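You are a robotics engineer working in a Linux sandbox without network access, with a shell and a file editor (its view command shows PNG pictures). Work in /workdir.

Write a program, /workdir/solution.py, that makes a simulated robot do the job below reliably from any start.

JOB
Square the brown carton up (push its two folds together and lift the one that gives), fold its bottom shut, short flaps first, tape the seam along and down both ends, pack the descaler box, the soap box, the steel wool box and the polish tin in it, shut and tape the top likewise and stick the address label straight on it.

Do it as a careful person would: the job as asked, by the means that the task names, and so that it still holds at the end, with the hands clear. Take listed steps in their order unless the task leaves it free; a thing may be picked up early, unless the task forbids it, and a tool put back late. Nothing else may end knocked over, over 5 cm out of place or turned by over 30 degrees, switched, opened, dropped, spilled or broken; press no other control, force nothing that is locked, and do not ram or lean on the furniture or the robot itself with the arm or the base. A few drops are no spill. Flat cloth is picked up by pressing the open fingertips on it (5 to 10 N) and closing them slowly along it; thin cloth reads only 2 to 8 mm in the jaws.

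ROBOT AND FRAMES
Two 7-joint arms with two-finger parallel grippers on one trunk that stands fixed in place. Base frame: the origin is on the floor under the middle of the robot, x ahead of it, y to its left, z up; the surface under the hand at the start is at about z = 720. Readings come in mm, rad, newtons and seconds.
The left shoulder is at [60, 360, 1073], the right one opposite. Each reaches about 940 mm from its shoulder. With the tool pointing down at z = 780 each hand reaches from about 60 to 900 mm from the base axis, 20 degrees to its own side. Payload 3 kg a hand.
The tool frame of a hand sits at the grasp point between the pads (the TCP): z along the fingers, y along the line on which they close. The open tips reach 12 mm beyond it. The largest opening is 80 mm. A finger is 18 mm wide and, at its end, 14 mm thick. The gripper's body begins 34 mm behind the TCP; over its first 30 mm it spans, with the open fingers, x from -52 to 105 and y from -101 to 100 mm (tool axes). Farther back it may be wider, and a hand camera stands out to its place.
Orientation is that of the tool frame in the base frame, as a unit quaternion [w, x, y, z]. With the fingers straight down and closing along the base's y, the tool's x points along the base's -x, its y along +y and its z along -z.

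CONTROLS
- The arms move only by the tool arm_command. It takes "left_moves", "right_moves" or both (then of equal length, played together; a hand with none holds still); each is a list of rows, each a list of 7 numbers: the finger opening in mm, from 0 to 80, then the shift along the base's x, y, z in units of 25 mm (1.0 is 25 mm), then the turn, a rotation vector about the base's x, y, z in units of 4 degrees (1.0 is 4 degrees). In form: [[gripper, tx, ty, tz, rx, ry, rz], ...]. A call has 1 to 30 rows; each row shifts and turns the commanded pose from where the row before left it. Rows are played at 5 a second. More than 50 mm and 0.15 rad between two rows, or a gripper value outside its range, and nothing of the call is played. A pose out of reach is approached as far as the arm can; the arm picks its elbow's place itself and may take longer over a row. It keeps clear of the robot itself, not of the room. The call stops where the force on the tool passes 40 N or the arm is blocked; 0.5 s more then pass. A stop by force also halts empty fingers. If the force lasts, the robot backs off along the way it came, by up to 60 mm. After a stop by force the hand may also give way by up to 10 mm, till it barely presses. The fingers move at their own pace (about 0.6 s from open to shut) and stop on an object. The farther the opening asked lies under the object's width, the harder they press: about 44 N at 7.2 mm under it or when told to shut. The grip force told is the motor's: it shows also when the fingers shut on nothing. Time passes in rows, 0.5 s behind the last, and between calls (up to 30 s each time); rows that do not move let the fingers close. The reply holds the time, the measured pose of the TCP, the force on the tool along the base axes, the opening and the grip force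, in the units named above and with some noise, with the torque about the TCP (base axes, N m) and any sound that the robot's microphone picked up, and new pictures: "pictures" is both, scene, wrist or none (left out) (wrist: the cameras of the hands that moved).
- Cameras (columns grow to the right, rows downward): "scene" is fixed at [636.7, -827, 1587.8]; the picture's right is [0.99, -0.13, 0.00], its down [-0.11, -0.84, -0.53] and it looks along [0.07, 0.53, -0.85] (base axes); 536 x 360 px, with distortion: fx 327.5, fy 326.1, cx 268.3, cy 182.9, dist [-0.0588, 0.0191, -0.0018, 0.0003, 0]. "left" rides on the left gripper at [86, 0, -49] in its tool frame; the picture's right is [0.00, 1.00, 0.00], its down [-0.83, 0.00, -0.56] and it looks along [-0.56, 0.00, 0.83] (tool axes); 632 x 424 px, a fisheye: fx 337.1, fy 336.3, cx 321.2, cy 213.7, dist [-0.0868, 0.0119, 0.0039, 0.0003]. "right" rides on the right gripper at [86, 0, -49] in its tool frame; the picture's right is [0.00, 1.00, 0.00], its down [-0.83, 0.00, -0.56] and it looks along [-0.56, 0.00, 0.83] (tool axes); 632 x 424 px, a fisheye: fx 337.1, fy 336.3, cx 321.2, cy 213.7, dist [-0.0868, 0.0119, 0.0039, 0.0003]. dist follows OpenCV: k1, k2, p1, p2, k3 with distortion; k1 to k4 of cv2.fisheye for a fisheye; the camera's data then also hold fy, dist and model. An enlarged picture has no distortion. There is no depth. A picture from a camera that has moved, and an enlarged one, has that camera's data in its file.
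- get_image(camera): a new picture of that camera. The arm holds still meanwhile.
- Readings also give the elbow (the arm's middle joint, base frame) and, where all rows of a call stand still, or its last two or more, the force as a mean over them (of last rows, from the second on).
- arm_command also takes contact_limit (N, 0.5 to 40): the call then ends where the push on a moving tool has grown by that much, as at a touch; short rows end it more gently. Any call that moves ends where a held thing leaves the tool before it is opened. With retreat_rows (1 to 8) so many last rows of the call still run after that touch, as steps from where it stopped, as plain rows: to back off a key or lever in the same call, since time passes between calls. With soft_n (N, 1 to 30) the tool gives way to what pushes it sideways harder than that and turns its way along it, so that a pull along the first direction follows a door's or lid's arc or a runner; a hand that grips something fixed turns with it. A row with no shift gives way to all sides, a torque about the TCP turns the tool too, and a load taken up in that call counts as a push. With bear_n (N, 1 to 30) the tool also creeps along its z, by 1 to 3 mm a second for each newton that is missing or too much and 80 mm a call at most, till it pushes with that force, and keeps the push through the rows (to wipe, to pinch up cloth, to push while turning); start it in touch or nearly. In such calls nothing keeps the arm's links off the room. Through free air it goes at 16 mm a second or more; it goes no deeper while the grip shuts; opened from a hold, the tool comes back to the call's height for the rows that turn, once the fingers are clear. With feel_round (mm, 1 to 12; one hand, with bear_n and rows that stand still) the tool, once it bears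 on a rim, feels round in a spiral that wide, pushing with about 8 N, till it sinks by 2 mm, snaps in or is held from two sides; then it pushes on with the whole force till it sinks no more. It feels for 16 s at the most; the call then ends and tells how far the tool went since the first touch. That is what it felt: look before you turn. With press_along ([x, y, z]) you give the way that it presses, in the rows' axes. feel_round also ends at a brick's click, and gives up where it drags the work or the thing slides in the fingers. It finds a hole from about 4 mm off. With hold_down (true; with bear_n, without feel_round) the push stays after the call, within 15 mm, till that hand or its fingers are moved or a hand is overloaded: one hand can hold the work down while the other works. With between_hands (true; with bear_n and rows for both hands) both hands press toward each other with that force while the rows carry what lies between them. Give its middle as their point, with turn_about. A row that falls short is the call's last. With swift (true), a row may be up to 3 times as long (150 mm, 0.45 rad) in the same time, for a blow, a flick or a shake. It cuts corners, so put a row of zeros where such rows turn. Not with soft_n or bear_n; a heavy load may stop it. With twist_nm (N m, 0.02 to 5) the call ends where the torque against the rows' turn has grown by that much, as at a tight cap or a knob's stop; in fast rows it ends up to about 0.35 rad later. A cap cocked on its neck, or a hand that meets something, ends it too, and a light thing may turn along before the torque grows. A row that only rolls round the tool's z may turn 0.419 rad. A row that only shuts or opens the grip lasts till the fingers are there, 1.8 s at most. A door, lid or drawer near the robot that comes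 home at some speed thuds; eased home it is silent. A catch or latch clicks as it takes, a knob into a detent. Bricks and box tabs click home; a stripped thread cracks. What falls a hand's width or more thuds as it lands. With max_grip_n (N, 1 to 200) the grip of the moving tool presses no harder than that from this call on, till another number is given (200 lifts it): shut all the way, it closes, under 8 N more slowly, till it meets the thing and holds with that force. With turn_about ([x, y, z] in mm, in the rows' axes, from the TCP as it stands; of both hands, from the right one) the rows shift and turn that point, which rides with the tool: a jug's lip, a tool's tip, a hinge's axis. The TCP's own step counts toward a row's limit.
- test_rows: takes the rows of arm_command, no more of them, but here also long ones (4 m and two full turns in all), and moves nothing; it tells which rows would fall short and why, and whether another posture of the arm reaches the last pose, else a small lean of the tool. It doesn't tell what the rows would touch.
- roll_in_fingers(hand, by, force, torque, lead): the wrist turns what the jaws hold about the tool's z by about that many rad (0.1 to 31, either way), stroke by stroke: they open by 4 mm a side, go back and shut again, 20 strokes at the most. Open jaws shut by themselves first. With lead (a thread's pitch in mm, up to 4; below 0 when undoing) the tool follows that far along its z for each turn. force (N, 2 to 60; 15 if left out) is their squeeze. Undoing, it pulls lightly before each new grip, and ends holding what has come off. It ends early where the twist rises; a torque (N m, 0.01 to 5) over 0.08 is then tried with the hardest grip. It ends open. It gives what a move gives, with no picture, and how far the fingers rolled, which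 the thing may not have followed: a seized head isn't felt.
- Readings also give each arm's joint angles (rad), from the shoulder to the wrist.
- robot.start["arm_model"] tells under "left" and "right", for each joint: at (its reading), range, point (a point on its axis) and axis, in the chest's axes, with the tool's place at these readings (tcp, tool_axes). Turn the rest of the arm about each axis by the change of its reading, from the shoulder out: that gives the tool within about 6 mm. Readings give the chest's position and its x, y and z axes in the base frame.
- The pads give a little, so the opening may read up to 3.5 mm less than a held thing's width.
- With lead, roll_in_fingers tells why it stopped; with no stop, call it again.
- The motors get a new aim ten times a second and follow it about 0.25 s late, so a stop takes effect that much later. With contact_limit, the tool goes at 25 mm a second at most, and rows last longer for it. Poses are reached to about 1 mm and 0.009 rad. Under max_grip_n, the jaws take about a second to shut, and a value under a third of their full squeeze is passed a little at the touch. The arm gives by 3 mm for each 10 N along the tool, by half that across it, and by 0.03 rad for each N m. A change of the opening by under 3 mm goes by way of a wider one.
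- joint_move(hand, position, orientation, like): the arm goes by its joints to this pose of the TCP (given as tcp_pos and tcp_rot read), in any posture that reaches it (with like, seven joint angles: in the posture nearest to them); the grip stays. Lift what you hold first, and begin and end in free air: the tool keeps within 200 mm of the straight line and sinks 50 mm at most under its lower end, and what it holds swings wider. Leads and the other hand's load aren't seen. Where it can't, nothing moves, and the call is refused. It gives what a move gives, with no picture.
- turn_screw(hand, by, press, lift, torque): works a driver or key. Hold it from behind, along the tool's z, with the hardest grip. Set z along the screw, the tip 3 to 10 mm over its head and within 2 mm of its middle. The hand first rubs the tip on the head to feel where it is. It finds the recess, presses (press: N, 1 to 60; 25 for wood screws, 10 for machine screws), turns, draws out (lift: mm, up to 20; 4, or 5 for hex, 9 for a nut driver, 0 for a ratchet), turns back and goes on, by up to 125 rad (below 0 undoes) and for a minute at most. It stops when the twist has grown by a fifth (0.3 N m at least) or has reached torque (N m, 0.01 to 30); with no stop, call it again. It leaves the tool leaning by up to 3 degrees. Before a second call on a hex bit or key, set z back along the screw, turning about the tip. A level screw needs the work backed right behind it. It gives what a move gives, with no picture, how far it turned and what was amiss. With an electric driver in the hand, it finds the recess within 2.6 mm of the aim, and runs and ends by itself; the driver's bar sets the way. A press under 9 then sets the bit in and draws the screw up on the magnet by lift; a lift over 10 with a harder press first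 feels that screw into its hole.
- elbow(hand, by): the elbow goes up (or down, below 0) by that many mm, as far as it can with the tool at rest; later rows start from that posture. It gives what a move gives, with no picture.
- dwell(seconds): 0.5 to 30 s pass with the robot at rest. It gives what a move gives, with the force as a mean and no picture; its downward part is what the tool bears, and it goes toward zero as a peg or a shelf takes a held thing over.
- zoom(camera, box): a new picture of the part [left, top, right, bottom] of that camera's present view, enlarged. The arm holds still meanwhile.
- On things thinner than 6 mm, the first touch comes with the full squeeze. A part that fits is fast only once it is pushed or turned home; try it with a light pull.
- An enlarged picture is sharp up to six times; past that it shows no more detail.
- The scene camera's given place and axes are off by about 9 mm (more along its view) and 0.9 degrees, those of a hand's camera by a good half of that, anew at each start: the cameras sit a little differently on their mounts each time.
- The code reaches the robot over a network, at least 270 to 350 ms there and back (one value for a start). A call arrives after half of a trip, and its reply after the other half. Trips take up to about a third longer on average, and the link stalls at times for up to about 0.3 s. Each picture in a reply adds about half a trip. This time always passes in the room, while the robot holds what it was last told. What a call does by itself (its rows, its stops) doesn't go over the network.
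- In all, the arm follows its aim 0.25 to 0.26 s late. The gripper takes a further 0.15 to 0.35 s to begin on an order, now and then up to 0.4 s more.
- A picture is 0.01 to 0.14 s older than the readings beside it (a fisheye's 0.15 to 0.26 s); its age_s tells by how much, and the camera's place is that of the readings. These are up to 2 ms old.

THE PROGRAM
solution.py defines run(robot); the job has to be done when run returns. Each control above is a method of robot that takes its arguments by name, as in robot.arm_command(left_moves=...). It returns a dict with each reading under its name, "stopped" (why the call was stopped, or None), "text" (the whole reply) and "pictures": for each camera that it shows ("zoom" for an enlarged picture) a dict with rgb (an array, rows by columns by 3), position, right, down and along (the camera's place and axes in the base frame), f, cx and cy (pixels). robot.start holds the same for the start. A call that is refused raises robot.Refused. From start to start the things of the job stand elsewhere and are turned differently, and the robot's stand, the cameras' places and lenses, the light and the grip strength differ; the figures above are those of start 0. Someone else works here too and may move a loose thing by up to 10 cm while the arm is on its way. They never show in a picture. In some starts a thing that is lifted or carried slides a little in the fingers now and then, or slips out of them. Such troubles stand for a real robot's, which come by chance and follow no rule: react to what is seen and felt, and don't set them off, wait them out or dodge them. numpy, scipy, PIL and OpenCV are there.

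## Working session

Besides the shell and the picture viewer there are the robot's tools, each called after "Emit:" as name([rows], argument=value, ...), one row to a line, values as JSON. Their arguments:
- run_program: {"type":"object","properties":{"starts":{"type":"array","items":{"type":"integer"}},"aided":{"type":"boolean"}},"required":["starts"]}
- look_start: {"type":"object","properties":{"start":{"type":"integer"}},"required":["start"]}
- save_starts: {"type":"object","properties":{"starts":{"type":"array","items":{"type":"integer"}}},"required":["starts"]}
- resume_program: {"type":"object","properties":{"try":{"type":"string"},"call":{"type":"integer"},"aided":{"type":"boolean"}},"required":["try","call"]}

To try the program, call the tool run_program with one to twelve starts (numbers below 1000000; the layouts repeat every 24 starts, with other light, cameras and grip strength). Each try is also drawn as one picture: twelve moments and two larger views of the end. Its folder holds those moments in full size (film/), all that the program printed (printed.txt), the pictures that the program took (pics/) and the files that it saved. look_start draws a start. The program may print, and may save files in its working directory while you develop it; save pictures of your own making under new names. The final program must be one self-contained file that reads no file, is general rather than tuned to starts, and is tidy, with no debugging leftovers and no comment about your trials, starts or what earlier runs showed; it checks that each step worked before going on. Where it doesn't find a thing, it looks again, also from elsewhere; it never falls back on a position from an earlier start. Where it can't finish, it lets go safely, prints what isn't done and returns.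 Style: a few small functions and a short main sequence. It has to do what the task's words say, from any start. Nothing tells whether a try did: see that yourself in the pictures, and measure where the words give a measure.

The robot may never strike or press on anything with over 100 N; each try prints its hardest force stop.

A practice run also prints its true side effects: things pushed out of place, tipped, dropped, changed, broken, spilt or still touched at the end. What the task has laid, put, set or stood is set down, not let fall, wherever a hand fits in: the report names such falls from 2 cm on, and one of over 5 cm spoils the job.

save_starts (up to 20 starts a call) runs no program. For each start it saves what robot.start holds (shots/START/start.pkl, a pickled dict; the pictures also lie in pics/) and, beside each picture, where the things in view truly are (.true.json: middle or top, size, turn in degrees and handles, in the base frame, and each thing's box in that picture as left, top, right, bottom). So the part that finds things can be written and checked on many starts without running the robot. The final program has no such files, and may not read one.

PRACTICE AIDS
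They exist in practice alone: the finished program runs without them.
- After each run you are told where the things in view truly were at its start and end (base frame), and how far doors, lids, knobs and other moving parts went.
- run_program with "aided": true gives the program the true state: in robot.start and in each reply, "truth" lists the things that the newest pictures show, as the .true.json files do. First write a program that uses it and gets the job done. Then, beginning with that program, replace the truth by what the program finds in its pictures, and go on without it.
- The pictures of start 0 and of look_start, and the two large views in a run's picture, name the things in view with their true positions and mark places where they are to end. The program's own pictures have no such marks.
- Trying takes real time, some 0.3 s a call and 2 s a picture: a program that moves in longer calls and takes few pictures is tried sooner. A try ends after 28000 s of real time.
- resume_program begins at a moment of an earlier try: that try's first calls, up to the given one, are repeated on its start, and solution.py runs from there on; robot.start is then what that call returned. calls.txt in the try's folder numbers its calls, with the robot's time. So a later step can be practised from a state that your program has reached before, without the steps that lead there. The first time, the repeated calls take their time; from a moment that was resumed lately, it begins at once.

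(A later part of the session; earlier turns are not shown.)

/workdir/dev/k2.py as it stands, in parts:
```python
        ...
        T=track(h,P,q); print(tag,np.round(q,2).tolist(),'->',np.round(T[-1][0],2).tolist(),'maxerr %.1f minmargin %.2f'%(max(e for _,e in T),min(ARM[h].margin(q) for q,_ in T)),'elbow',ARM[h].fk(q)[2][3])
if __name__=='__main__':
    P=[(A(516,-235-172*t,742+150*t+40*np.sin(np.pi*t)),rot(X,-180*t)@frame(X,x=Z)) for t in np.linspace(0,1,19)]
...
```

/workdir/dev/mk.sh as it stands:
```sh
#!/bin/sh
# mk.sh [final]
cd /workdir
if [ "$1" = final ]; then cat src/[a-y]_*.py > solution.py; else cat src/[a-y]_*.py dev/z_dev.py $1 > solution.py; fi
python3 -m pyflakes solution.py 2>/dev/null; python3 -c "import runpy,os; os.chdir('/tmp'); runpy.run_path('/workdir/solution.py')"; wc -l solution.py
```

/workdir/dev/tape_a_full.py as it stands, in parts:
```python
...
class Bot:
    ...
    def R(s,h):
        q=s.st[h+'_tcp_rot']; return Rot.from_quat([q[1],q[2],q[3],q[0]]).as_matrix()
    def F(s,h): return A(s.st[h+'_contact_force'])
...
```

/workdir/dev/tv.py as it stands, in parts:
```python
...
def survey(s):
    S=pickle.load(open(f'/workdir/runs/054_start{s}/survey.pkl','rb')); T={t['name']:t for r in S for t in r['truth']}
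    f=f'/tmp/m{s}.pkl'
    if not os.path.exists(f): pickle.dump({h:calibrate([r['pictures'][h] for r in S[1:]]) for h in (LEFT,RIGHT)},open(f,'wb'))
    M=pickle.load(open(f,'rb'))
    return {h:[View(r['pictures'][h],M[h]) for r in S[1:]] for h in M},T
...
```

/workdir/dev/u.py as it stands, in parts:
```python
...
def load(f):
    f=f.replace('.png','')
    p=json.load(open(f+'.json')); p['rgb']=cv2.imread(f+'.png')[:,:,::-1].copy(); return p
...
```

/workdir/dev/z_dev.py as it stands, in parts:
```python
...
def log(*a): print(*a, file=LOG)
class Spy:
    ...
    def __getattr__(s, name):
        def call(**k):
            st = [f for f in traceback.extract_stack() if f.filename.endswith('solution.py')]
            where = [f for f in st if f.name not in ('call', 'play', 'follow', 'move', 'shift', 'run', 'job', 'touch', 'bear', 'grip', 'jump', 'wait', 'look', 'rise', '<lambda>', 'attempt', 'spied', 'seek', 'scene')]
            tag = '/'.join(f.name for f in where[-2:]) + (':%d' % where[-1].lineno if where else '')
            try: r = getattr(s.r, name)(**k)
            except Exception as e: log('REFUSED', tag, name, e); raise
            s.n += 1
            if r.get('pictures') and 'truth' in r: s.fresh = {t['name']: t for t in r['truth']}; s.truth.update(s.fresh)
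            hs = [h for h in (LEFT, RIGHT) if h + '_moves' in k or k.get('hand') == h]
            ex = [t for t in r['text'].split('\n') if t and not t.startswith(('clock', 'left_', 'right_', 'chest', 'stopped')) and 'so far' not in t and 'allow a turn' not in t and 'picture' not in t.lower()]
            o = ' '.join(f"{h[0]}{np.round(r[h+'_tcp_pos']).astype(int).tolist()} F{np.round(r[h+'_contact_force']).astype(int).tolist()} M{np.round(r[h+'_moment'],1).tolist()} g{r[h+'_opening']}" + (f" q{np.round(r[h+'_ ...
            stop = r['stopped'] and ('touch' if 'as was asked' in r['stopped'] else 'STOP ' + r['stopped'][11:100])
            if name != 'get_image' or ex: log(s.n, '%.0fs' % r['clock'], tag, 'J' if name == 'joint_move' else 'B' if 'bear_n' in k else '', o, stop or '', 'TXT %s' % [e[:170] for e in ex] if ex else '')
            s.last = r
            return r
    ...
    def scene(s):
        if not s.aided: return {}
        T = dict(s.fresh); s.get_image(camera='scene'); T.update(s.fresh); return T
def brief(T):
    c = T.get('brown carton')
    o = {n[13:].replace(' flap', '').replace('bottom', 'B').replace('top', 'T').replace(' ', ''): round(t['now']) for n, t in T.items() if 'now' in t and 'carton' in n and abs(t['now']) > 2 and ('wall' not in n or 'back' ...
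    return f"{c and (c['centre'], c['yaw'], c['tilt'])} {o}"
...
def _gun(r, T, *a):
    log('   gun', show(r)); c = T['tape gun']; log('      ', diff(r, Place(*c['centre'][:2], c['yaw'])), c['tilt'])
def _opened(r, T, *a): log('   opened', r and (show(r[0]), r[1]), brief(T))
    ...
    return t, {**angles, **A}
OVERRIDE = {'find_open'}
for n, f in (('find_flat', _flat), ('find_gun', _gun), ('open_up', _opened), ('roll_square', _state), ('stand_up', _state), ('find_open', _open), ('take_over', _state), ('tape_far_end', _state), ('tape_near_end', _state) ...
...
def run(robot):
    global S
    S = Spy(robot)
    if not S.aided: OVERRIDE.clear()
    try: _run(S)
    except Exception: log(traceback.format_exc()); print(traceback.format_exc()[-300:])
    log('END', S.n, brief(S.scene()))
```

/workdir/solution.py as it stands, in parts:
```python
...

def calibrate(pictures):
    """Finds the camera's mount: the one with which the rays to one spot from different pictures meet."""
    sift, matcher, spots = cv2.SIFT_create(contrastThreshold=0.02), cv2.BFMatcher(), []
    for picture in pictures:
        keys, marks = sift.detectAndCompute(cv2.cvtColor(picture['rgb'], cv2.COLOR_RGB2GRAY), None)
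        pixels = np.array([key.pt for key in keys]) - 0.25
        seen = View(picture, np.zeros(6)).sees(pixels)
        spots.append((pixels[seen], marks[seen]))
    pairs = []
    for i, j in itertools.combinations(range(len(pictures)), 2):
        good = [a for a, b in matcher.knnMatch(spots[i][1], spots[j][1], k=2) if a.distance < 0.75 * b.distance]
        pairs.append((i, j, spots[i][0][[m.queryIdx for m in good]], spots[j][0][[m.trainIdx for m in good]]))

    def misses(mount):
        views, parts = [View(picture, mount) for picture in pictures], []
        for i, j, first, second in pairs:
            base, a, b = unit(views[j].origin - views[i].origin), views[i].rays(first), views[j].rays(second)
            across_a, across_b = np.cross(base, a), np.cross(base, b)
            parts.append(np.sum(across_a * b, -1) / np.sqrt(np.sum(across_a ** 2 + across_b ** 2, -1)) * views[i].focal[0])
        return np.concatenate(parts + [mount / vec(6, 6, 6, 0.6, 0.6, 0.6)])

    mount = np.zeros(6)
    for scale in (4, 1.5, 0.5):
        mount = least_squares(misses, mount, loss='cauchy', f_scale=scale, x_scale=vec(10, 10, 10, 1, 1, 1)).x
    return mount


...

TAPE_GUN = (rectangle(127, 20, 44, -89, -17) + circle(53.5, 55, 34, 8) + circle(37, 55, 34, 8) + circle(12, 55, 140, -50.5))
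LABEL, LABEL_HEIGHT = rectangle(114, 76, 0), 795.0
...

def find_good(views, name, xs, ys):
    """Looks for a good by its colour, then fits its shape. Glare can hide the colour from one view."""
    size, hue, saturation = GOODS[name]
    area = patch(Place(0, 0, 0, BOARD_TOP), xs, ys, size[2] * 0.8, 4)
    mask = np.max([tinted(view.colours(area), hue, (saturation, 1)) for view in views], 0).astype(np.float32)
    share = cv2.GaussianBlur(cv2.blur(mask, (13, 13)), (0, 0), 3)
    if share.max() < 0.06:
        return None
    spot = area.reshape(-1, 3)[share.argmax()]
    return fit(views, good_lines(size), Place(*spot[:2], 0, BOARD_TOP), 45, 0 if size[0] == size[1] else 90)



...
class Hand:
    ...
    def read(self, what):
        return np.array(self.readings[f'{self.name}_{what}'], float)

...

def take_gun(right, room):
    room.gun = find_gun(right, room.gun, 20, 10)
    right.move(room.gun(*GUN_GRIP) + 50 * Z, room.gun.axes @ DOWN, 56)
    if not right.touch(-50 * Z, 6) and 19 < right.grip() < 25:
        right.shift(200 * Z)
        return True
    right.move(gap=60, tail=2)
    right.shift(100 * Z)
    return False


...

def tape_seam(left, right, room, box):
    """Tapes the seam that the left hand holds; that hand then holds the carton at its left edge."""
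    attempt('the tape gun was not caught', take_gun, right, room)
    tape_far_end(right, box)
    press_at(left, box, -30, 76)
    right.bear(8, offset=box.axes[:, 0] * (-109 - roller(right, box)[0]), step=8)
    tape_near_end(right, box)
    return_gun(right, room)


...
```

Emit:
run_program(starts=[21,0,9,17,6], aided=true)

```text
start 21: the program crashed; ended at 25 s after 9 calls; force stops 0; side effects: none; picture: runs/055_start21/film.png
truly, at the start (base frame, mm): brown carton middle [710.0, -250.0, 722.0], turned -90.0 degrees; descaler box middle [735.0, 70.0, 751.0], turned 0.0 degrees; brown carton inside top [665.0, -250.0, 808.0], turned -90.0 degrees; soap box middle [625.0, 70.0, 742.0], turned 0.0 degrees; steel wool box middle [735.0, -22.0, 747.0], turned 0.0 degrees; polish tin middle [625.0, -22.0, 741.0], turned -90.0 degrees; address label middle [884.0, 25.0, 795.0], turned -90.0 degrees; brown carton back bottom flap middle [616.0, -420.0, 732.0], turned to 0.0 degrees (shut 90.0, open 0.0); brown carton back wall middle [710.0, -420.0, 732.0], turned to 178.0 degrees (shut 90.0, open 0.0); grey board middle [680.0, 25.0, 723.0], turned -90.0 degrees; brown carton front bottom flap middle [616.0, -250.0, 722.0], turned to 0.0 degrees (shut 90.0, open 0.0); brown carton left bottom flap middle [620.0, -215.0, 729.0], turned to 0.0 degrees (shut 90.0, open 0.0); brown carton left wall middle [710.0, -215.0, 729.0], turned to 2.0 degrees (shut 90.0, open 0.0); brown carton back top flap middle [804.0, -420.0, 732.0], turned to 0.0 degrees (shut 90.0, open 0.0); orange t-shirt middle [678.0, 315.0, 751.0]; brown carton front top flap middle [804.0, -250.0, 722.0], turned to 0.0 degrees (shut 90.0, open 0.0)
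truly, at the end (base frame, mm): brown carton middle [710.0, -250.0, 722.0], turned -90.0 degrees; descaler box middle [735.0, 70.0, 751.0], turned 0.0 degrees; brown carton inside top [665.0, -250.0, 808.0], turned -90.0 degrees; soap box middle [625.0, 70.0, 742.0], turned 0.0 degrees; steel wool box middle [735.0, -22.0, 747.0], turned 0.0 degrees; polish tin middle [625.0, -22.0, 741.0], turned -90.0 degrees; address label middle [884.0, 25.0, 795.0], turned -90.0 degrees; brown carton back wall middle [710.0, -420.0, 732.0], turned to 178.0 degrees (shut 90.0, open 0.0); brown carton left wall middle [710.0, -215.0, 729.0], turned to 2.0 degrees (shut 90.0, open 0.0); brown carton back bottom flap middle [616.0, -420.0, 732.0], turned to 0.0 degrees (shut 90.0, open 0.0); brown carton back top flap middle [804.0, -420.0, 732.0], turned to 0.0 degrees (shut 90.0, open 0.0); brown carton front bottom flap middle [616.0, -250.0, 722.0], turned to 0.0 degrees (shut 90.0, open 0.0); brown carton left bottom flap middle [620.0, -215.0, 729.0], turned to 0.0 degrees (shut 90.0, open 0.0); brown carton front top flap middle [804.0, -250.0, 722.0], turned to 0.0 degrees (shut 90.0, open 0.0); brown carton left top flap middle [800.0, -215.0, 729.0], turned to 0.0 degrees (shut 90.0, open 0.0); grey board middle [680.0, 25.0, 723.0], turned -90.0 degrees
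truly, parts that move: brown carton back bottom flap turns from 90 (shut) to 0 (open) degrees: 0 at the start, 0 to 0 on the way, 0 at the end; brown carton back wall turns from 90 (shut) to 0 (open) degrees: 178 at the start, 178 to 178 on the way, 178 at the end; brown carton front bottom flap turns from 90 (shut) to 0 (open) degrees: 0 at the start, 0 to 0 on the way, 0 at the end; brown carton left bottom flap turns from 90 (shut) to 0 (open) degrees: 0 at the start, 0 to 0 on the way, 0 at the end; brown carton left wall turns from 90 (shut) to 0 (open) degrees: 2 at the start, 2 to 2 on the way, 2 at the end; brown carton back top flap turns from 90 (shut) to 0 (open) degrees: 0 at the start, 0 to 0 on the way, 0 at the end; brown carton front top flap turns from 90 (shut) to 0 (open) degrees: 0 at the start, 0 to 0 on the way, 0 at the end; brown carton left top flap turns from 90 (shut) to 0 (open) degrees: 0 at the start, 0 to 0 on the way, 0 at the end
y", line 911, in call
    if name != 'get_image' or ex: log(s.n, '%.0fs' % r['clock'], tag, 'J' if name == 'joint_move' else 'B' if 'bear_n' in k else '', o, stop or '', 'TXT %s' % [e[:170] for e in ex] if ex else '')
                                                     ~^^^^^^^^^
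KeyError: 'clock'

Traceback (most recent call last):
  File "solution.py", line 967, in run
    log('END', S.n, brief(S.scene()))
                          ~~~~~~~^^
  File "solution.py", line 917, in scene
    T = dict(s.fresh); s.get_image(camera='scene'); T.update(s.fresh); return T
                       ~~~~~~~~~~~^^^^^^^^^^^^^^^^
  File "solution.py", line 911, in call
    if name != 'get_image' or ex: log(s.n, '%.0fs' % r['clock'], tag, 'J' if name == 'joint_move' else 'B' if 'bear_n' in k else '', o, stop or '', 'TXT %s' % [e[:170] for e in ex] if ex else '')
                                                     ~^^^^^^^^^
KeyError: 'clock'

start 0: the program crashed; ended at 28 s after 9 calls; force stops 0; side effects: none; picture: runs/055_start0/film.png
truly, at the start (base frame, mm): brown carton middle [672.0, -384.0, 722.0], turned -93.0 degrees; descaler box middle [629.0, -163.0, 751.0], turned 173.0 degrees; brown carton inside top [627.0, -382.0, 808.0], turned -93.0 degrees; soap box middle [738.0, -177.0, 742.0], turned 173.0 degrees; steel wool box middle [641.0, -71.0, 747.0], turned 173.0 degrees; polish tin middle [750.0, -85.0, 741.0], turned 83.0 degrees; address label middle [875.0, -74.0, 795.0], turned -79.0 degrees; brown carton back bottom flap middle [570.0, -549.0, 732.0], turned to 0.0 degrees (shut 90.0, open 0.0); brown carton front bottom flap middle [578.0, -380.0, 722.0], turned to 0.0 degrees (shut 90.0, open 0.0); brown carton left bottom flap middle [584.0, -345.0, 729.0], turned to 0.0 degrees (shut 90.0, open 0.0); orange t-shirt middle [678.0, 215.0, 751.0]; brown carton back wall middle [664.0, -554.0, 732.0], turned to 178.0 degrees (shut 90.0, open 0.0); grey board middle [689.0, -125.0, 723.0], turned 83.0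 degrees; brown carton left wall middle [673.0, -349.0, 729.0], turned to 2.0 degrees (shut 90.0, open 0.0); wash basket middle [800.0, 205.0, 762.0], turned -90.0 degrees; label feeder middle [900.0, -69.0, 757.0], turned -79.0 degrees
truly, at the end (base frame, mm): brown carton middle [672.0, -384.0, 722.0], turned -93.0 degrees; descaler box middle [629.0, -163.0, 751.0], turned 173.0 degrees; brown carton inside top [627.0, -382.0, 808.0], turned -93.0 degrees; soap box middle [738.0, -177.0, 742.0], turned 173.0 degrees; steel wool box middle [641.0, -71.0, 747.0], turned 173.0 degrees; polish tin middle [750.0, -85.0, 741.0], turned 83.0 degrees; address label middle [875.0, -74.0, 795.0], turned -79.0 degrees; brown carton left wall middle [673.0, -349.0, 729.0], turned to 2.0 degrees (shut 90.0, open 0.0); brown carton left top flap middle [763.0, -353.0, 729.0], turned to 0.0 degrees (shut 90.0, open 0.0); brown carton front top flap middle [765.0, -388.0, 722.0], turned to 0.0 degrees (shut 90.0, open 0.0); brown carton left bottom flap middle [584.0, -345.0, 729.0], turned to 0.0 degrees (shut 90.0, open 0.0); brown carton front bottom flap middle [578.0, -380.0, 722.0], turned to 0.0 degrees (shut 90.0, open 0.0); orange t-shirt middle [678.0, 215.0, 751.0]; grey board middle [689.0, -125.0, 723.0], turned 83.0 degrees; brown carton back wall middle [664.0, -554.0, 732.0], turned to 178.0 degrees (shut 90.0, open 0.0); brown carton back top flap middle [757.0, -558.0, 732.0], turned to 0.0 degrees (shut 90.0, open 0.0)
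truly, parts that move: brown carton back bottom flap turns from 90 (shut) to 0 (open) degrees: 0 at the start, 0 to 0 on the way, 0 at the end; brown carton front bottom flap turns from 90 (shut) to 0 (open) degrees: 0 at the start, 0 to 0 on the way, 0 at the end; brown carton left bottom flap turns from 90 (shut) to 0 (open) degrees: 0 at the start, 0 to 0 on the way, 0 at the end; brown carton back wall turns from 90 (shut) to 0 (open) degrees: 178 at the start, 178 to 178 on the way, 178 at the end; brown carton left wall turns from 90 (shut) to 0 (open) degrees: 2 at the start, 2 to 2 on the way, 2 at the end; brown carton left top flap turns from 90 (shut) to 0 (open) degrees: 0 at the start, 0 to 0 on the way, 0 at the end; brown carton front top flap turns from 90 (shut) to 0 (open) degrees: 0 at the start, 0 to 0 on the way, 0 at the end; brown carton back top flap turns from 90 (shut) to 0 (open) degrees: 0 at the start, 0 to 0 on the way, 0 at the end
y", line 911, in call
    if name != 'get_image' or ex: log(s.n, '%.0fs' % r['clock'], tag, 'J' if name == 'joint_move' else 'B' if 'bear_n' in k else '', o, stop or '', 'TXT %s' % [e[:170] for e in ex] if ex else '')
                                                     ~^^^^^^^^^
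KeyError: 'clock'

Traceback (most recent call last):
  File "solution.py", line 967, in run
    log('END', S.n, brief(S.scene()))
                          ~~~~~~~^^
  File "solution.py", line 917, in scene
    T = dict(s.fresh); s.get_image(camera='scene'); T.update(s.fresh); return T
                       ~~~~~~~~~~~^^^^^^^^^^^^^^^^
  File "solution.py", line 911, in call
    if name != 'get_image' or ex: log(s.n, '%.0fs' % r['clock'], tag, 'J' if name == 'joint_move' else 'B' if 'bear_n' in k else '', o, stop or '', 'TXT %s' % [e[:170] for e in ex] if ex else '')
                                                     ~^^^^^^^^^
KeyError: 'clock'

start 9: the program crashed; ended at 27 s after 9 calls; force stops 0; side effects: none; picture: runs/055_start9/film.png
truly, at the start (base frame, mm): brown carton middle [755.0, -222.0, 722.0], turned -84.0 degrees; descaler box middle [737.0, 139.0, 751.0], turned -5.0 degrees; brown carton inside top [710.0, -227.0, 808.0], turned -84.0 degrees; soap box middle [627.0, 148.0, 742.0], turned -5.0 degrees; steel wool box middle [729.0, 48.0, 747.0], turned -5.0 degrees; polish tin middle [620.0, 56.0, 741.0], turned -95.0 degrees; address label middle [857.0, 102.0, 795.0], turned -89.0 degrees; brown carton front bottom flap middle [661.0, -232.0, 722.0], turned to 0.0 degrees (shut 90.0, open 0.0); brown carton left bottom flap middle [661.0, -197.0, 729.0], turned to 0.0 degrees (shut 90.0, open 0.0); orange t-shirt middle [678.0, 365.0, 751.0]; grey board middle [678.0, 99.0, 723.0], turned -95.0 degrees; brown carton back bottom flap middle [680.0, -401.0, 732.0], turned to 0.0 degrees (shut 90.0, open 0.0); brown carton right bottom flap middle [687.0, -435.0, 725.0], turned to -0.0 degrees (shut 90.0, open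 0.0); wash basket middle [800.0, 355.0, 762.0], turned -90.0 degrees; brown carton left wall middle [751.0, -187.0, 729.0], turned to 2.0 degrees (shut 90.0, open 0.0); brown carton back wall middle [773.0, -391.0, 732.0], turned to 178.0 degrees (shut 90.0, open 0.0)
truly, at the end (base frame, mm): brown carton middle [755.0, -222.0, 722.0], turned -84.0 degrees; descaler box middle [737.0, 139.0, 751.0], turned -5.0 degrees; brown carton inside top [710.0, -227.0, 808.0], turned -84.0 degrees; soap box middle [627.0, 148.0, 742.0], turned -5.0 degrees; steel wool box middle [729.0, 48.0, 747.0], turned -5.0 degrees; polish tin middle [620.0, 56.0, 741.0], turned -95.0 degrees; address label middle [857.0, 102.0, 795.0], turned -89.0 degrees; brown carton back bottom flap middle [680.0, -401.0, 732.0], turned to 0.0 degrees (shut 90.0, open 0.0); brown carton back wall middle [773.0, -391.0, 732.0], turned to 178.0 degrees (shut 90.0, open 0.0); brown carton right bottom flap middle [687.0, -435.0, 725.0], turned to -0.0 degrees (shut 90.0, open 0.0); brown carton front bottom flap middle [661.0, -232.0, 722.0], turned to 0.0 degrees (shut 90.0, open 0.0); brown carton left bottom flap middle [661.0, -197.0, 729.0], turned to 0.0 degrees (shut 90.0, open 0.0); brown carton left wall middle [751.0, -187.0, 729.0], turned to 2.0 degrees (shut 90.0, open 0.0); brown carton back top flap middle [866.0, -381.0, 732.0], turned to 0.0 degrees (shut 90.0, open 0.0); brown carton front top flap middle [848.0, -212.0, 722.0], turned to 0.0 degrees (shut 90.0, open 0.0); grey board middle [678.0, 99.0, 723.0], turned -95.0 degrees
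truly, parts that move: brown carton front bottom flap turns from 90 (shut) to 0 (open) degrees: 0 at the start, 0 to 0 on the way, 0 at the end; brown carton left bottom flap turns from 90 (shut) to 0 (open) degrees: 0 at the start, 0 to 0 on the way, 0 at the end; brown carton back bottom flap turns from 90 (shut) to 0 (open) degrees: 0 at the start, 0 to 0 on the way, 0 at the end; brown carton right bottom flap turns from 90 (shut) to 0 (open) degrees: -0 at the start, -0 to -0 on the way, -0 at the end; brown carton left wall turns from 90 (shut) to 0 (open) degrees: 2 at the start, 2 to 2 on the way, 2 at the end; brown carton back wall turns from 90 (shut) to 0 (open) degrees: 178 at the start, 178 to 178 on the way, 178 at the end; brown carton back top flap turns from 90 (shut) to 0 (open) degrees: 0 at the start, 0 to 0 on the way, 0 at the end; brown carton front top flap turns from 90 (shut) to 0 (open) degrees: 0 at the start, 0 to 0 on the way, 0 at the end
y", line 911, in call
    if name != 'get_image' or ex: log(s.n, '%.0fs' % r['clock'], tag, 'J' if name == 'joint_move' else 'B' if 'bear_n' in k else '', o, stop or '', 'TXT %s' % [e[:170] for e in ex] if ex else '')
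                                                     ~^^^^^^^^^
KeyError: 'clock'

Traceback (most recent call last):
  File "solution.py", line 967, in run
    log('END', S.n, brief(S.scene()))
                          ~~~~~~~^^
  File "solution.py", line 917, in scene
    T = dict(s.fresh); s.get_image(camera='scene'); T.update(s.fresh); return T
                       ~~~~~~~~~~~^^^^^^^^^^^^^^^^
  File "solution.py", line 911, in call
    if name != 'get_image' or ex: log(s.n, '%.0fs' % r['clock'], tag, 'J' if name == 'joint_move' else 'B' if 'bear_n' in k else '', o, stop or '', 'TXT %s' % [e[:170] for e in ex] if ex else '')
                                                     ~^^^^^^^^^
KeyError: 'clock'

start 17: the program crashed; ended at 29 s after 9 calls; force stops 0; side effects: none; picture: runs/055_start17/film.png
truly, at the start (base frame, mm): brown carton middle [762.0, -387.0, 722.0], turned -116.0 degrees; descaler box middle [772.0, -13.0, 751.0], turned -2.0 degrees; brown carton inside top [722.0, -368.0, 808.0], turned -116.0 degrees; soap box middle [662.0, -8.0, 742.0], turned -2.0 degrees; steel wool box middle [768.0, -105.0, 747.0], turned -2.0 degrees; polish tin middle [659.0, -100.0, 741.0], turned -92.0 degrees; address label middle [902.0, -50.0, 795.0], turned -100.0 degrees; brown carton back bottom flap middle [603.0, -499.0, 732.0], turned to 0.0 degrees (shut 90.0, open 0.0); brown carton right bottom flap middle [592.0, -532.0, 725.0], turned to -0.0 degrees (shut 90.0, open 0.0); brown carton front bottom flap middle [677.0, -346.0, 722.0], turned to 0.0 degrees (shut 90.0, open 0.0); brown carton left bottom flap middle [696.0, -316.0, 729.0], turned to 0.0 degrees (shut 90.0, open 0.0); brown carton back wall middle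 [688.0, -540.0, 732.0], turned to 178.0 degrees (shut 90.0, open 0.0); brown carton right wall middle [673.0, -572.0, 725.0], turned to 2.0 degrees (shut 90.0, open 0.0); brown carton left wall middle [777.0, -355.0, 729.0], turned to 2.0 degrees (shut 90.0, open 0.0)
truly, at the end (base frame, mm): brown carton middle [762.0, -387.0, 722.0], turned -116.0 degrees; descaler box middle [772.0, -13.0, 751.0], turned -2.0 degrees; brown carton inside top [722.0, -368.0, 808.0], turned -116.0 degrees; soap box middle [662.0, -8.0, 742.0], turned -2.0 degrees; steel wool box middle [768.0, -105.0, 747.0], turned -2.0 degrees; polish tin middle [659.0, -100.0, 741.0], turned -92.0 degrees; address label middle [902.0, -50.0, 795.0], turned -100.0 degrees; brown carton left bottom flap middle [696.0, -316.0, 729.0], turned to 0.0 degrees (shut 90.0, open 0.0); brown carton front bottom flap middle [677.0, -346.0, 722.0], turned to 0.0 degrees (shut 90.0, open 0.0); brown carton left wall middle [777.0, -355.0, 729.0], turned to 2.0 degrees (shut 90.0, open 0.0); brown carton left top flap middle [858.0, -394.0, 729.0], turned to 0.0 degrees (shut 90.0, open 0.0); brown carton front top flap middle [846.0, -428.0, 722.0], turned to 0.0 degrees (shut 90.0, open 0.0); brown carton back bottom flap middle [603.0, -499.0, 732.0], turned to 0.0 degrees (shut 90.0, open 0.0); brown carton back wall middle [688.0, -540.0, 732.0], turned to 178.0 degrees (shut 90.0, open 0.0); orange t-shirt middle [678.0, 215.0, 751.0]; brown carton right bottom flap middle [592.0, -532.0, 725.0], turned to -0.0 degrees (shut 90.0, open 0.0)
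truly, parts that move: brown carton back bottom flap turns from 90 (shut) to 0 (open) degrees: 0 at the start, 0 to 0 on the way, 0 at the end; brown carton right bottom flap turns from 90 (shut) to 0 (open) degrees: -0 at the start, -0 to -0 on the way, -0 at the end; brown carton front bottom flap turns from 90 (shut) to 0 (open) degrees: 0 at the start, 0 to 0 on the way, 0 at the end; brown carton left bottom flap turns from 90 (shut) to 0 (open) degrees: 0 at the start, 0 to 0 on the way, 0 at the end; brown carton back wall turns from 90 (shut) to 0 (open) degrees: 178 at the start, 178 to 178 on the way, 178 at the end; brown carton right wall turns from 90 (shut) to 0 (open) degrees: 2 at the start, 2 to 2 on the way, 2 at the end; brown carton left wall turns from 90 (shut) to 0 (open) degrees: 2 at the start, 2 to 2 on the way, 2 at the end; brown carton right top flap turns from 90 (shut) to 0 (open) degrees: -0 at the start, -0 to -0 on the way, -0 at the end
y", line 911, in call
    if name != 'get_image' or ex: log(s.n, '%.0fs' % r['clock'], tag, 'J' if name == 'joint_move' else 'B' if 'bear_n' in k else '', o, stop or '', 'TXT %s' % [e[:170] for e in ex] if ex else '')
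                                                     ~^^^^^^^^^
KeyError: 'clock'

Traceback (most recent call last):
  File "solution.py", line 967, in run
    log('END', S.n, brief(S.scene()))
                          ~~~~~~~^^
  File "solution.py", line 917, in scene
    T = dict(s.fresh); s.get_image(camera='scene'); T.update(s.fresh); return T
                       ~~~~~~~~~~~^^^^^^^^^^^^^^^^
  File "solution.py", line 911, in call
    if name != 'get_image' or ex: log(s.n, '%.0fs' % r['clock'], tag, 'J' if name == 'joint_move' else 'B' if 'bear_n' in k else '', o, stop or '', 'TXT %s' % [e[:170] for e in ex] if ex else '')
                                                     ~^^^^^^^^^
KeyError: 'clock'

start 6: the program crashed; ended at 28 s after 9 calls; force stops 0; side effects: none; picture: runs/055_start6/film.png
truly, at the start (base frame, mm): brown carton middle [747.0, -272.0, 722.0], turned -97.0 degrees; descaler box middle [701.0, -45.0, 751.0], turned -98.0 degrees; brown carton inside top [702.0, -267.0, 808.0], turned -97.0 degrees; soap box middle [717.0, 64.0, 742.0], turned -98.0 degrees; steel wool box middle [610.0, -31.0, 747.0], turned -98.0 degrees; polish tin middle [626.0, 78.0, 741.0], turned 172.0 degrees; address label middle [852.0, 66.0, 795.0], turned -94.0 degrees; brown carton front bottom flap middle [654.0, -261.0, 722.0], turned to 0.0 degrees (shut 90.0, open 0.0); brown carton back bottom flap middle [634.0, -430.0, 732.0], turned to 0.0 degrees (shut 90.0, open 0.0); brown carton left bottom flap middle [662.0, -227.0, 729.0], turned to 0.0 degrees (shut 90.0, open 0.0); brown carton right bottom flap middle [633.0, -466.0, 725.0], turned to -0.0 degrees (shut 90.0, open 0.0); brown carton back wall middle [727.0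, -441.0, 732.0], turned to 178.0 degrees (shut 90.0, open 0.0); brown carton left wall middle [751.0, -238.0, 729.0], turned to 2.0 degrees (shut 90.0, open 0.0); grey board middle [664.0, 16.0, 723.0], turned 172.0 degrees; brown carton right wall middle [723.0, -476.0, 725.0], turned to 2.0 degrees (shut 90.0, open 0.0); brown carton left top flap middle [840.0, -248.0, 729.0], turned to 0.0 degrees (shut 90.0, open 0.0)
truly, at the end (base frame, mm): brown carton middle [747.0, -272.0, 722.0], turned -97.0 degrees; descaler box middle [701.0, -45.0, 751.0], turned -98.0 degrees; brown carton inside top [702.0, -267.0, 808.0], turned -97.0 degrees; soap box middle [717.0, 64.0, 742.0], turned -98.0 degrees; steel wool box middle [610.0, -31.0, 747.0], turned -98.0 degrees; polish tin middle [626.0, 78.0, 741.0], turned 172.0 degrees; address label middle [852.0, 66.0, 795.0], turned -94.0 degrees; brown carton back wall middle [727.0, -441.0, 732.0], turned to 178.0 degrees (shut 90.0, open 0.0); brown carton left wall middle [751.0, -238.0, 729.0], turned to 2.0 degrees (shut 90.0, open 0.0); brown carton front bottom flap middle [654.0, -261.0, 722.0], turned to 0.0 degrees (shut 90.0, open 0.0); brown carton left bottom flap middle [662.0, -227.0, 729.0], turned to 0.0 degrees (shut 90.0, open 0.0); brown carton back bottom flap middle [634.0, -430.0, 732.0], turned to 0.0 degrees (shut 90.0, open 0.0); brown carton right wall middle [723.0, -476.0, 725.0], turned to 2.0 degrees (shut 90.0, open 0.0); brown carton right bottom flap middle [633.0, -466.0, 725.0], turned to -0.0 degrees (shut 90.0, open 0.0); brown carton front top flap middle [840.0, -283.0, 722.0], turned to 0.0 degrees (shut 90.0, open 0.0); brown carton left top flap middle [840.0, -248.0, 729.0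], turned to 0.0 degrees (shut 90.0, open 0.0)
truly, parts that move: brown carton front bottom flap turns from 90 (shut) to 0 (open) degrees: 0 at the start, 0 to 0 on the way, 0 at the end; brown carton back bottom flap turns from 90 (shut) to 0 (open) degrees: 0 at the start, 0 to 0 on the way, 0 at the end; brown carton left bottom flap turns from 90 (shut) to 0 (open) degrees: 0 at the start, 0 to 0 on the way, 0 at the end; brown carton right bottom flap turns from 90 (shut) to 0 (open) degrees: -0 at the start, -0 to -0 on the way, -0 at the end; brown carton back wall turns from 90 (shut) to 0 (open) degrees: 178 at the start, 178 to 178 on the way, 178 at the end; brown carton left wall turns from 90 (shut) to 0 (open) degrees: 2 at the start, 2 to 2 on the way, 2 at the end; brown carton right wall turns from 90 (shut) to 0 (open) degrees: 2 at the start, 2 to 2 on the way, 2 at the end; brown carton left top flap turns from 90 (shut) to 0 (open) degrees: 0 at the start, 0 to 0 on the way, 0 at the end
y", line 911, in call
    if name != 'get_image' or ex: log(s.n, '%.0fs' % r['clock'], tag, 'J' if name == 'joint_move' else 'B' if 'bear_n' in k else '', o, stop or '', 'TXT %s' % [e[:170] for e in ex] if ex else '')
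                                                     ~^^^^^^^^^
KeyError: 'clock'

Traceback (most recent call last):
  File "solution.py", line 967, in run
    log('END', S.n, brief(S.scene()))
                          ~~~~~~~^^
  File "solution.py", line 917, in scene
    T = dict(s.fresh); s.get_image(camera='scene'); T.update(s.fresh); return T
                       ~~~~~~~~~~~^^^^^^^^^^^^^^^^
  File "solution.py", line 911, in call
    if name != 'get_image' or ex: log(s.n, '%.0fs' % r['clock'], tag, 'J' if name == 'joint_move' else 'B' if 'bear_n' in k else '', o, stop or '', 'TXT %s' % [e[:170] for e in ex] if ex else '')
                                                     ~^^^^^^^^^
KeyError: 'clock'
```

```bash
cd /workdir && python3 - <<'E'
s=open('dev/z_dev.py').read()
s=s.replace("if name != 'get_image' or ex: log(s.n, '%.0fs' % r['clock']","if name != 'get_image' or 'heard' in r['text']: log(s.n, '%.0fs' % r.get('clock', 0)")
s=s.replace("stop = r['stopped'] and","stop = r.get('stopped') and")
s=s.replace("print(traceback.format_exc()[-300:])","print(traceback.format_exc()[-100:])")
s=s.replace("    log('END', S.n, brief(S.scene()))","    try: log('END', S.n, brief(S.scene()))\n    except Exception: pass")
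open('dev/z_dev.py','w').write(s)
E
cat > dev/mock.py <<'E'
"""smoke test: python3 dev/mock.py [start] -> runs solution.py against a fake robot"""
import sys,os,pickle,numpy as np,glob,json
from scipy.spatial.transform import Rotation as R
s=int(sys.argv[1]) if len(sys.argv)>1 else 9
os.makedirs('/tmp/mock',exist_ok=True); os.chdir('/tmp/mock')
G={'__name__':'sol'}; exec(compile(open('/workdir/solution.py').read(),'solution.py','exec'),G)
S=pickle.load(open(f'/workdir/runs/054_start{s}/survey.pkl','rb')); T={t['name']:t for r in S for t in r['truth']}
class Robot:
    class Refused(Exception): pass
    def __init__(s): s.start=dict(S[0]); s.st={k:v for k,v in S[0].items() if k!='pictures'}; s.st['clock']=0; s.trace=[]
    def reply(s,**k): return {**s.st,'stopped':None,'text':'heard: rip, rip, rip, rip, snap' if s.bear else '','pictures':S[1]['pictures'],**k}
    bear=False
    def arm_command(s,left_moves=None,right_moves=None,**k):
        json.dumps([left_moves,right_moves,k]); s.bear='bear_n' in k
        for h,M in (('left',left_moves),('right',right_moves)):
            if M is None: continue
            assert 1<=len(M)<=30
            for r in M:
                assert 0<=r[0]<=80 and np.linalg.norm(r[1:4])*25<=50 and np.radians(np.linalg.norm(r[4:])*4)<=.15,r
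                s.st[h+'_tcp_pos']=(np.array(s.st[h+'_tcp_pos'])+25*np.array(r[1:4])).tolist()
                s.st[h+'_tcp_rot']=np.roll((R.from_rotvec(np.radians(4*np.array(r[4:])))*R.from_quat(np.roll(s.st[h+'_tcp_rot'],-1))).as_quat(),1).tolist()
                s.st[h+'_opening']=r[0]; s.trace.append((h,s.st[h+'_tcp_pos'],s.st[h+'_tcp_rot'],None))
            if M[-1][0]==0:
                f=sys._getframe(); names=[]
                while f: names.append((f.f_code.co_name,f.f_locals)); f=f.f_back
                n=[a for a,_ in names]; loc={k:v for _,d in names[::-1] for k,v in d.items()}
                s.st[h+'_opening']=22 if {'take_gun','tape_seam'}&set(n) else G['GOODS'][loc['name']][0][1] if {'pick','pack','relay'}&set(n) and 'name' in loc else .4 if any('label' in a for a in n) else 3
        s.st['clock']+=len(left_moves or right_moves)/5+.8
        return s.reply()
    def joint_move(s,hand,position,orientation,like=None):
        json.dumps([position,orientation,like]); s.st[hand+'_tcp_pos']=position; s.st[hand+'_tcp_rot']=orientation; s.st['clock']+=4; s.trace.append((hand,position,orientation,like)); return s.reply()
    def dwell(s,seconds): s.st['clock']+=seconds; return s.reply()
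    def get_image(s,camera): return {'pictures':{camera:S[0]['pictures'][camera]},'text':'x','truth':S[0]['truth']}
Place=G['Place']
def P(n,dy=0,z=720): return Place(*T[n]['centre'][:2],T[n]['yaw']+dy,z,.9)
def fit(views,lines,guess,reach,turn):
    if lines is G['BASKET']: return P('wash basket',90)
    if lines is G['BOARD']: return P('grey board',90)
    if lines is G['TAPE_GUN'] and 'tape gun' in T and reach>50: return P('tape gun')
    sc=.9
    if len(lines)==14: sc=.8+.001*(abs(lines[0][0][2]-5.5)<1)+(.1 if 50<lines[2][1][2]<60 else 0)
    return Place(*guess.origin[:2],guess.yaw,guess.origin[2],sc)
G['fit']=fit; G['calibrate']=lambda p:np.zeros(6); G['find_good']=lambda v,n,xs,ys:P(n,0,726)
_fo=G['find_open']
def fo(right,guess,angles,*a,**k):
    try: _fo(right,guess,angles,*a,**k)
    except G['Failed']: pass
    return guess,angles
G['find_open']=fo
exec(open('/workdir/dev/mock_more.py').read())
r=Robot(); G['run'](r); print('clock',r.st['clock']); pickle.dump(r.trace,open('trace.pkl','wb'))
os.system('tail -n 4 log.txt | cut -c1-200')
E
touch dev/mock_more.py; dev/mk.sh; time python3 dev/mock.py 9; python3 - <<'E'
import json;print(open('/workdir/runs/055_start9/log.txt').read()[:1500])
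E
```

```text
968 solution.py
171 365s find_open:626  r[635,-315,1058] F[1,1,0] M[0.0,0.0,-0.0] g80.0  
   box ('(635.0,-315.0/0.0 s0.90)', [48.0, 0.0, 0.0, 0.0]) ([755.0, -222.0, 722.0], -84.0, 0) {'backwall': 178}
       ERR(-47.8,47.3/84.0) [48, -8]
END 173 ([755.0, -222.0, 722.0], -84.0, 0) {'backwall': 178}
clock 364.8000000000001
1 1s calibrate_cameras:467  l[628,215,1020] F[0,0,0] M[0.0,0.0,0.0] g80.0 r[520,-277,1020] F[-1,0,0] M[-0.0,0.0,0.0] g79.9  
2 3s calibrate_cameras:470  l[640,60,1100] F[0,-2,0] M[0.0,-0.0,0.0] g80.0 r[639,-350,1099] F[0,0,0] M[0.0,0.0,-0.0] g79.9  
3 6s calibrate_cameras:470  l[600,200,1030] F[0,0,0] M[0.0,-0.0,-0.0] g80.0 r[620,-599,1100] F[1,0,0] M[-0.0,-0.0,0.0] g79.9  
4 10s calibrate_cameras:470  l[700,130,1050] F[0,0,0] M[0.0,0.0,0.0] g80.0 r[701,-421,1050] F[0,0,0] M[0.0,-0.0,-0.0] g79.9  
5 13s calibrate_cameras:470  l[660,60,1000] F[1,-1,0] M[0.0,-0.0,0.0] g80.0 r[640,-420,1000] F[0,-1,0] M[-0.0,0.0,0.0] g79.9  
6 17s calibrate_cameras:470  l[681,99,1049] F[0,1,0] M[0.0,-0.0,0.0] g80.0 r[700,-330,1050] F[0,0,0] M[0.0,-0.1,-0.0] g79.9  
7 26s __init__:500  l[640,60,1100] F[0,0,1] M[-0.0,0.0,-0.0] g80.0  
Traceback (most recent call last):
  File "solution.py", line 965, in run
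    try: _run(S)
         ~~~~^^^
  File "solution.py", line 884, in run
    job(left, right)
    ~~~^^^^^^^^^^^^^
  File "solution.py", line 869, in job
    room = Room(left, right)
  File "solution.py", line 500, in __init__
    basket = seek(left, 'the basket', BASKET, Place(800, 280, 0), 110, 6, 0.4, poses)
  File "solution.py", line 453, in seek
    view = hand.look(*pose)
  File "solution.py", line 931, in look
    v = _look(self, *a); S.view = (S.n, self.name, self.mount); return v
  File "solution.py", line 376, in look
    self.call('get_image', camera=self.name)
    ~~~~~~~~~^^^^^^^^^
real	0m4.287s
user	0m3.990s
sys	0m0.414s
```

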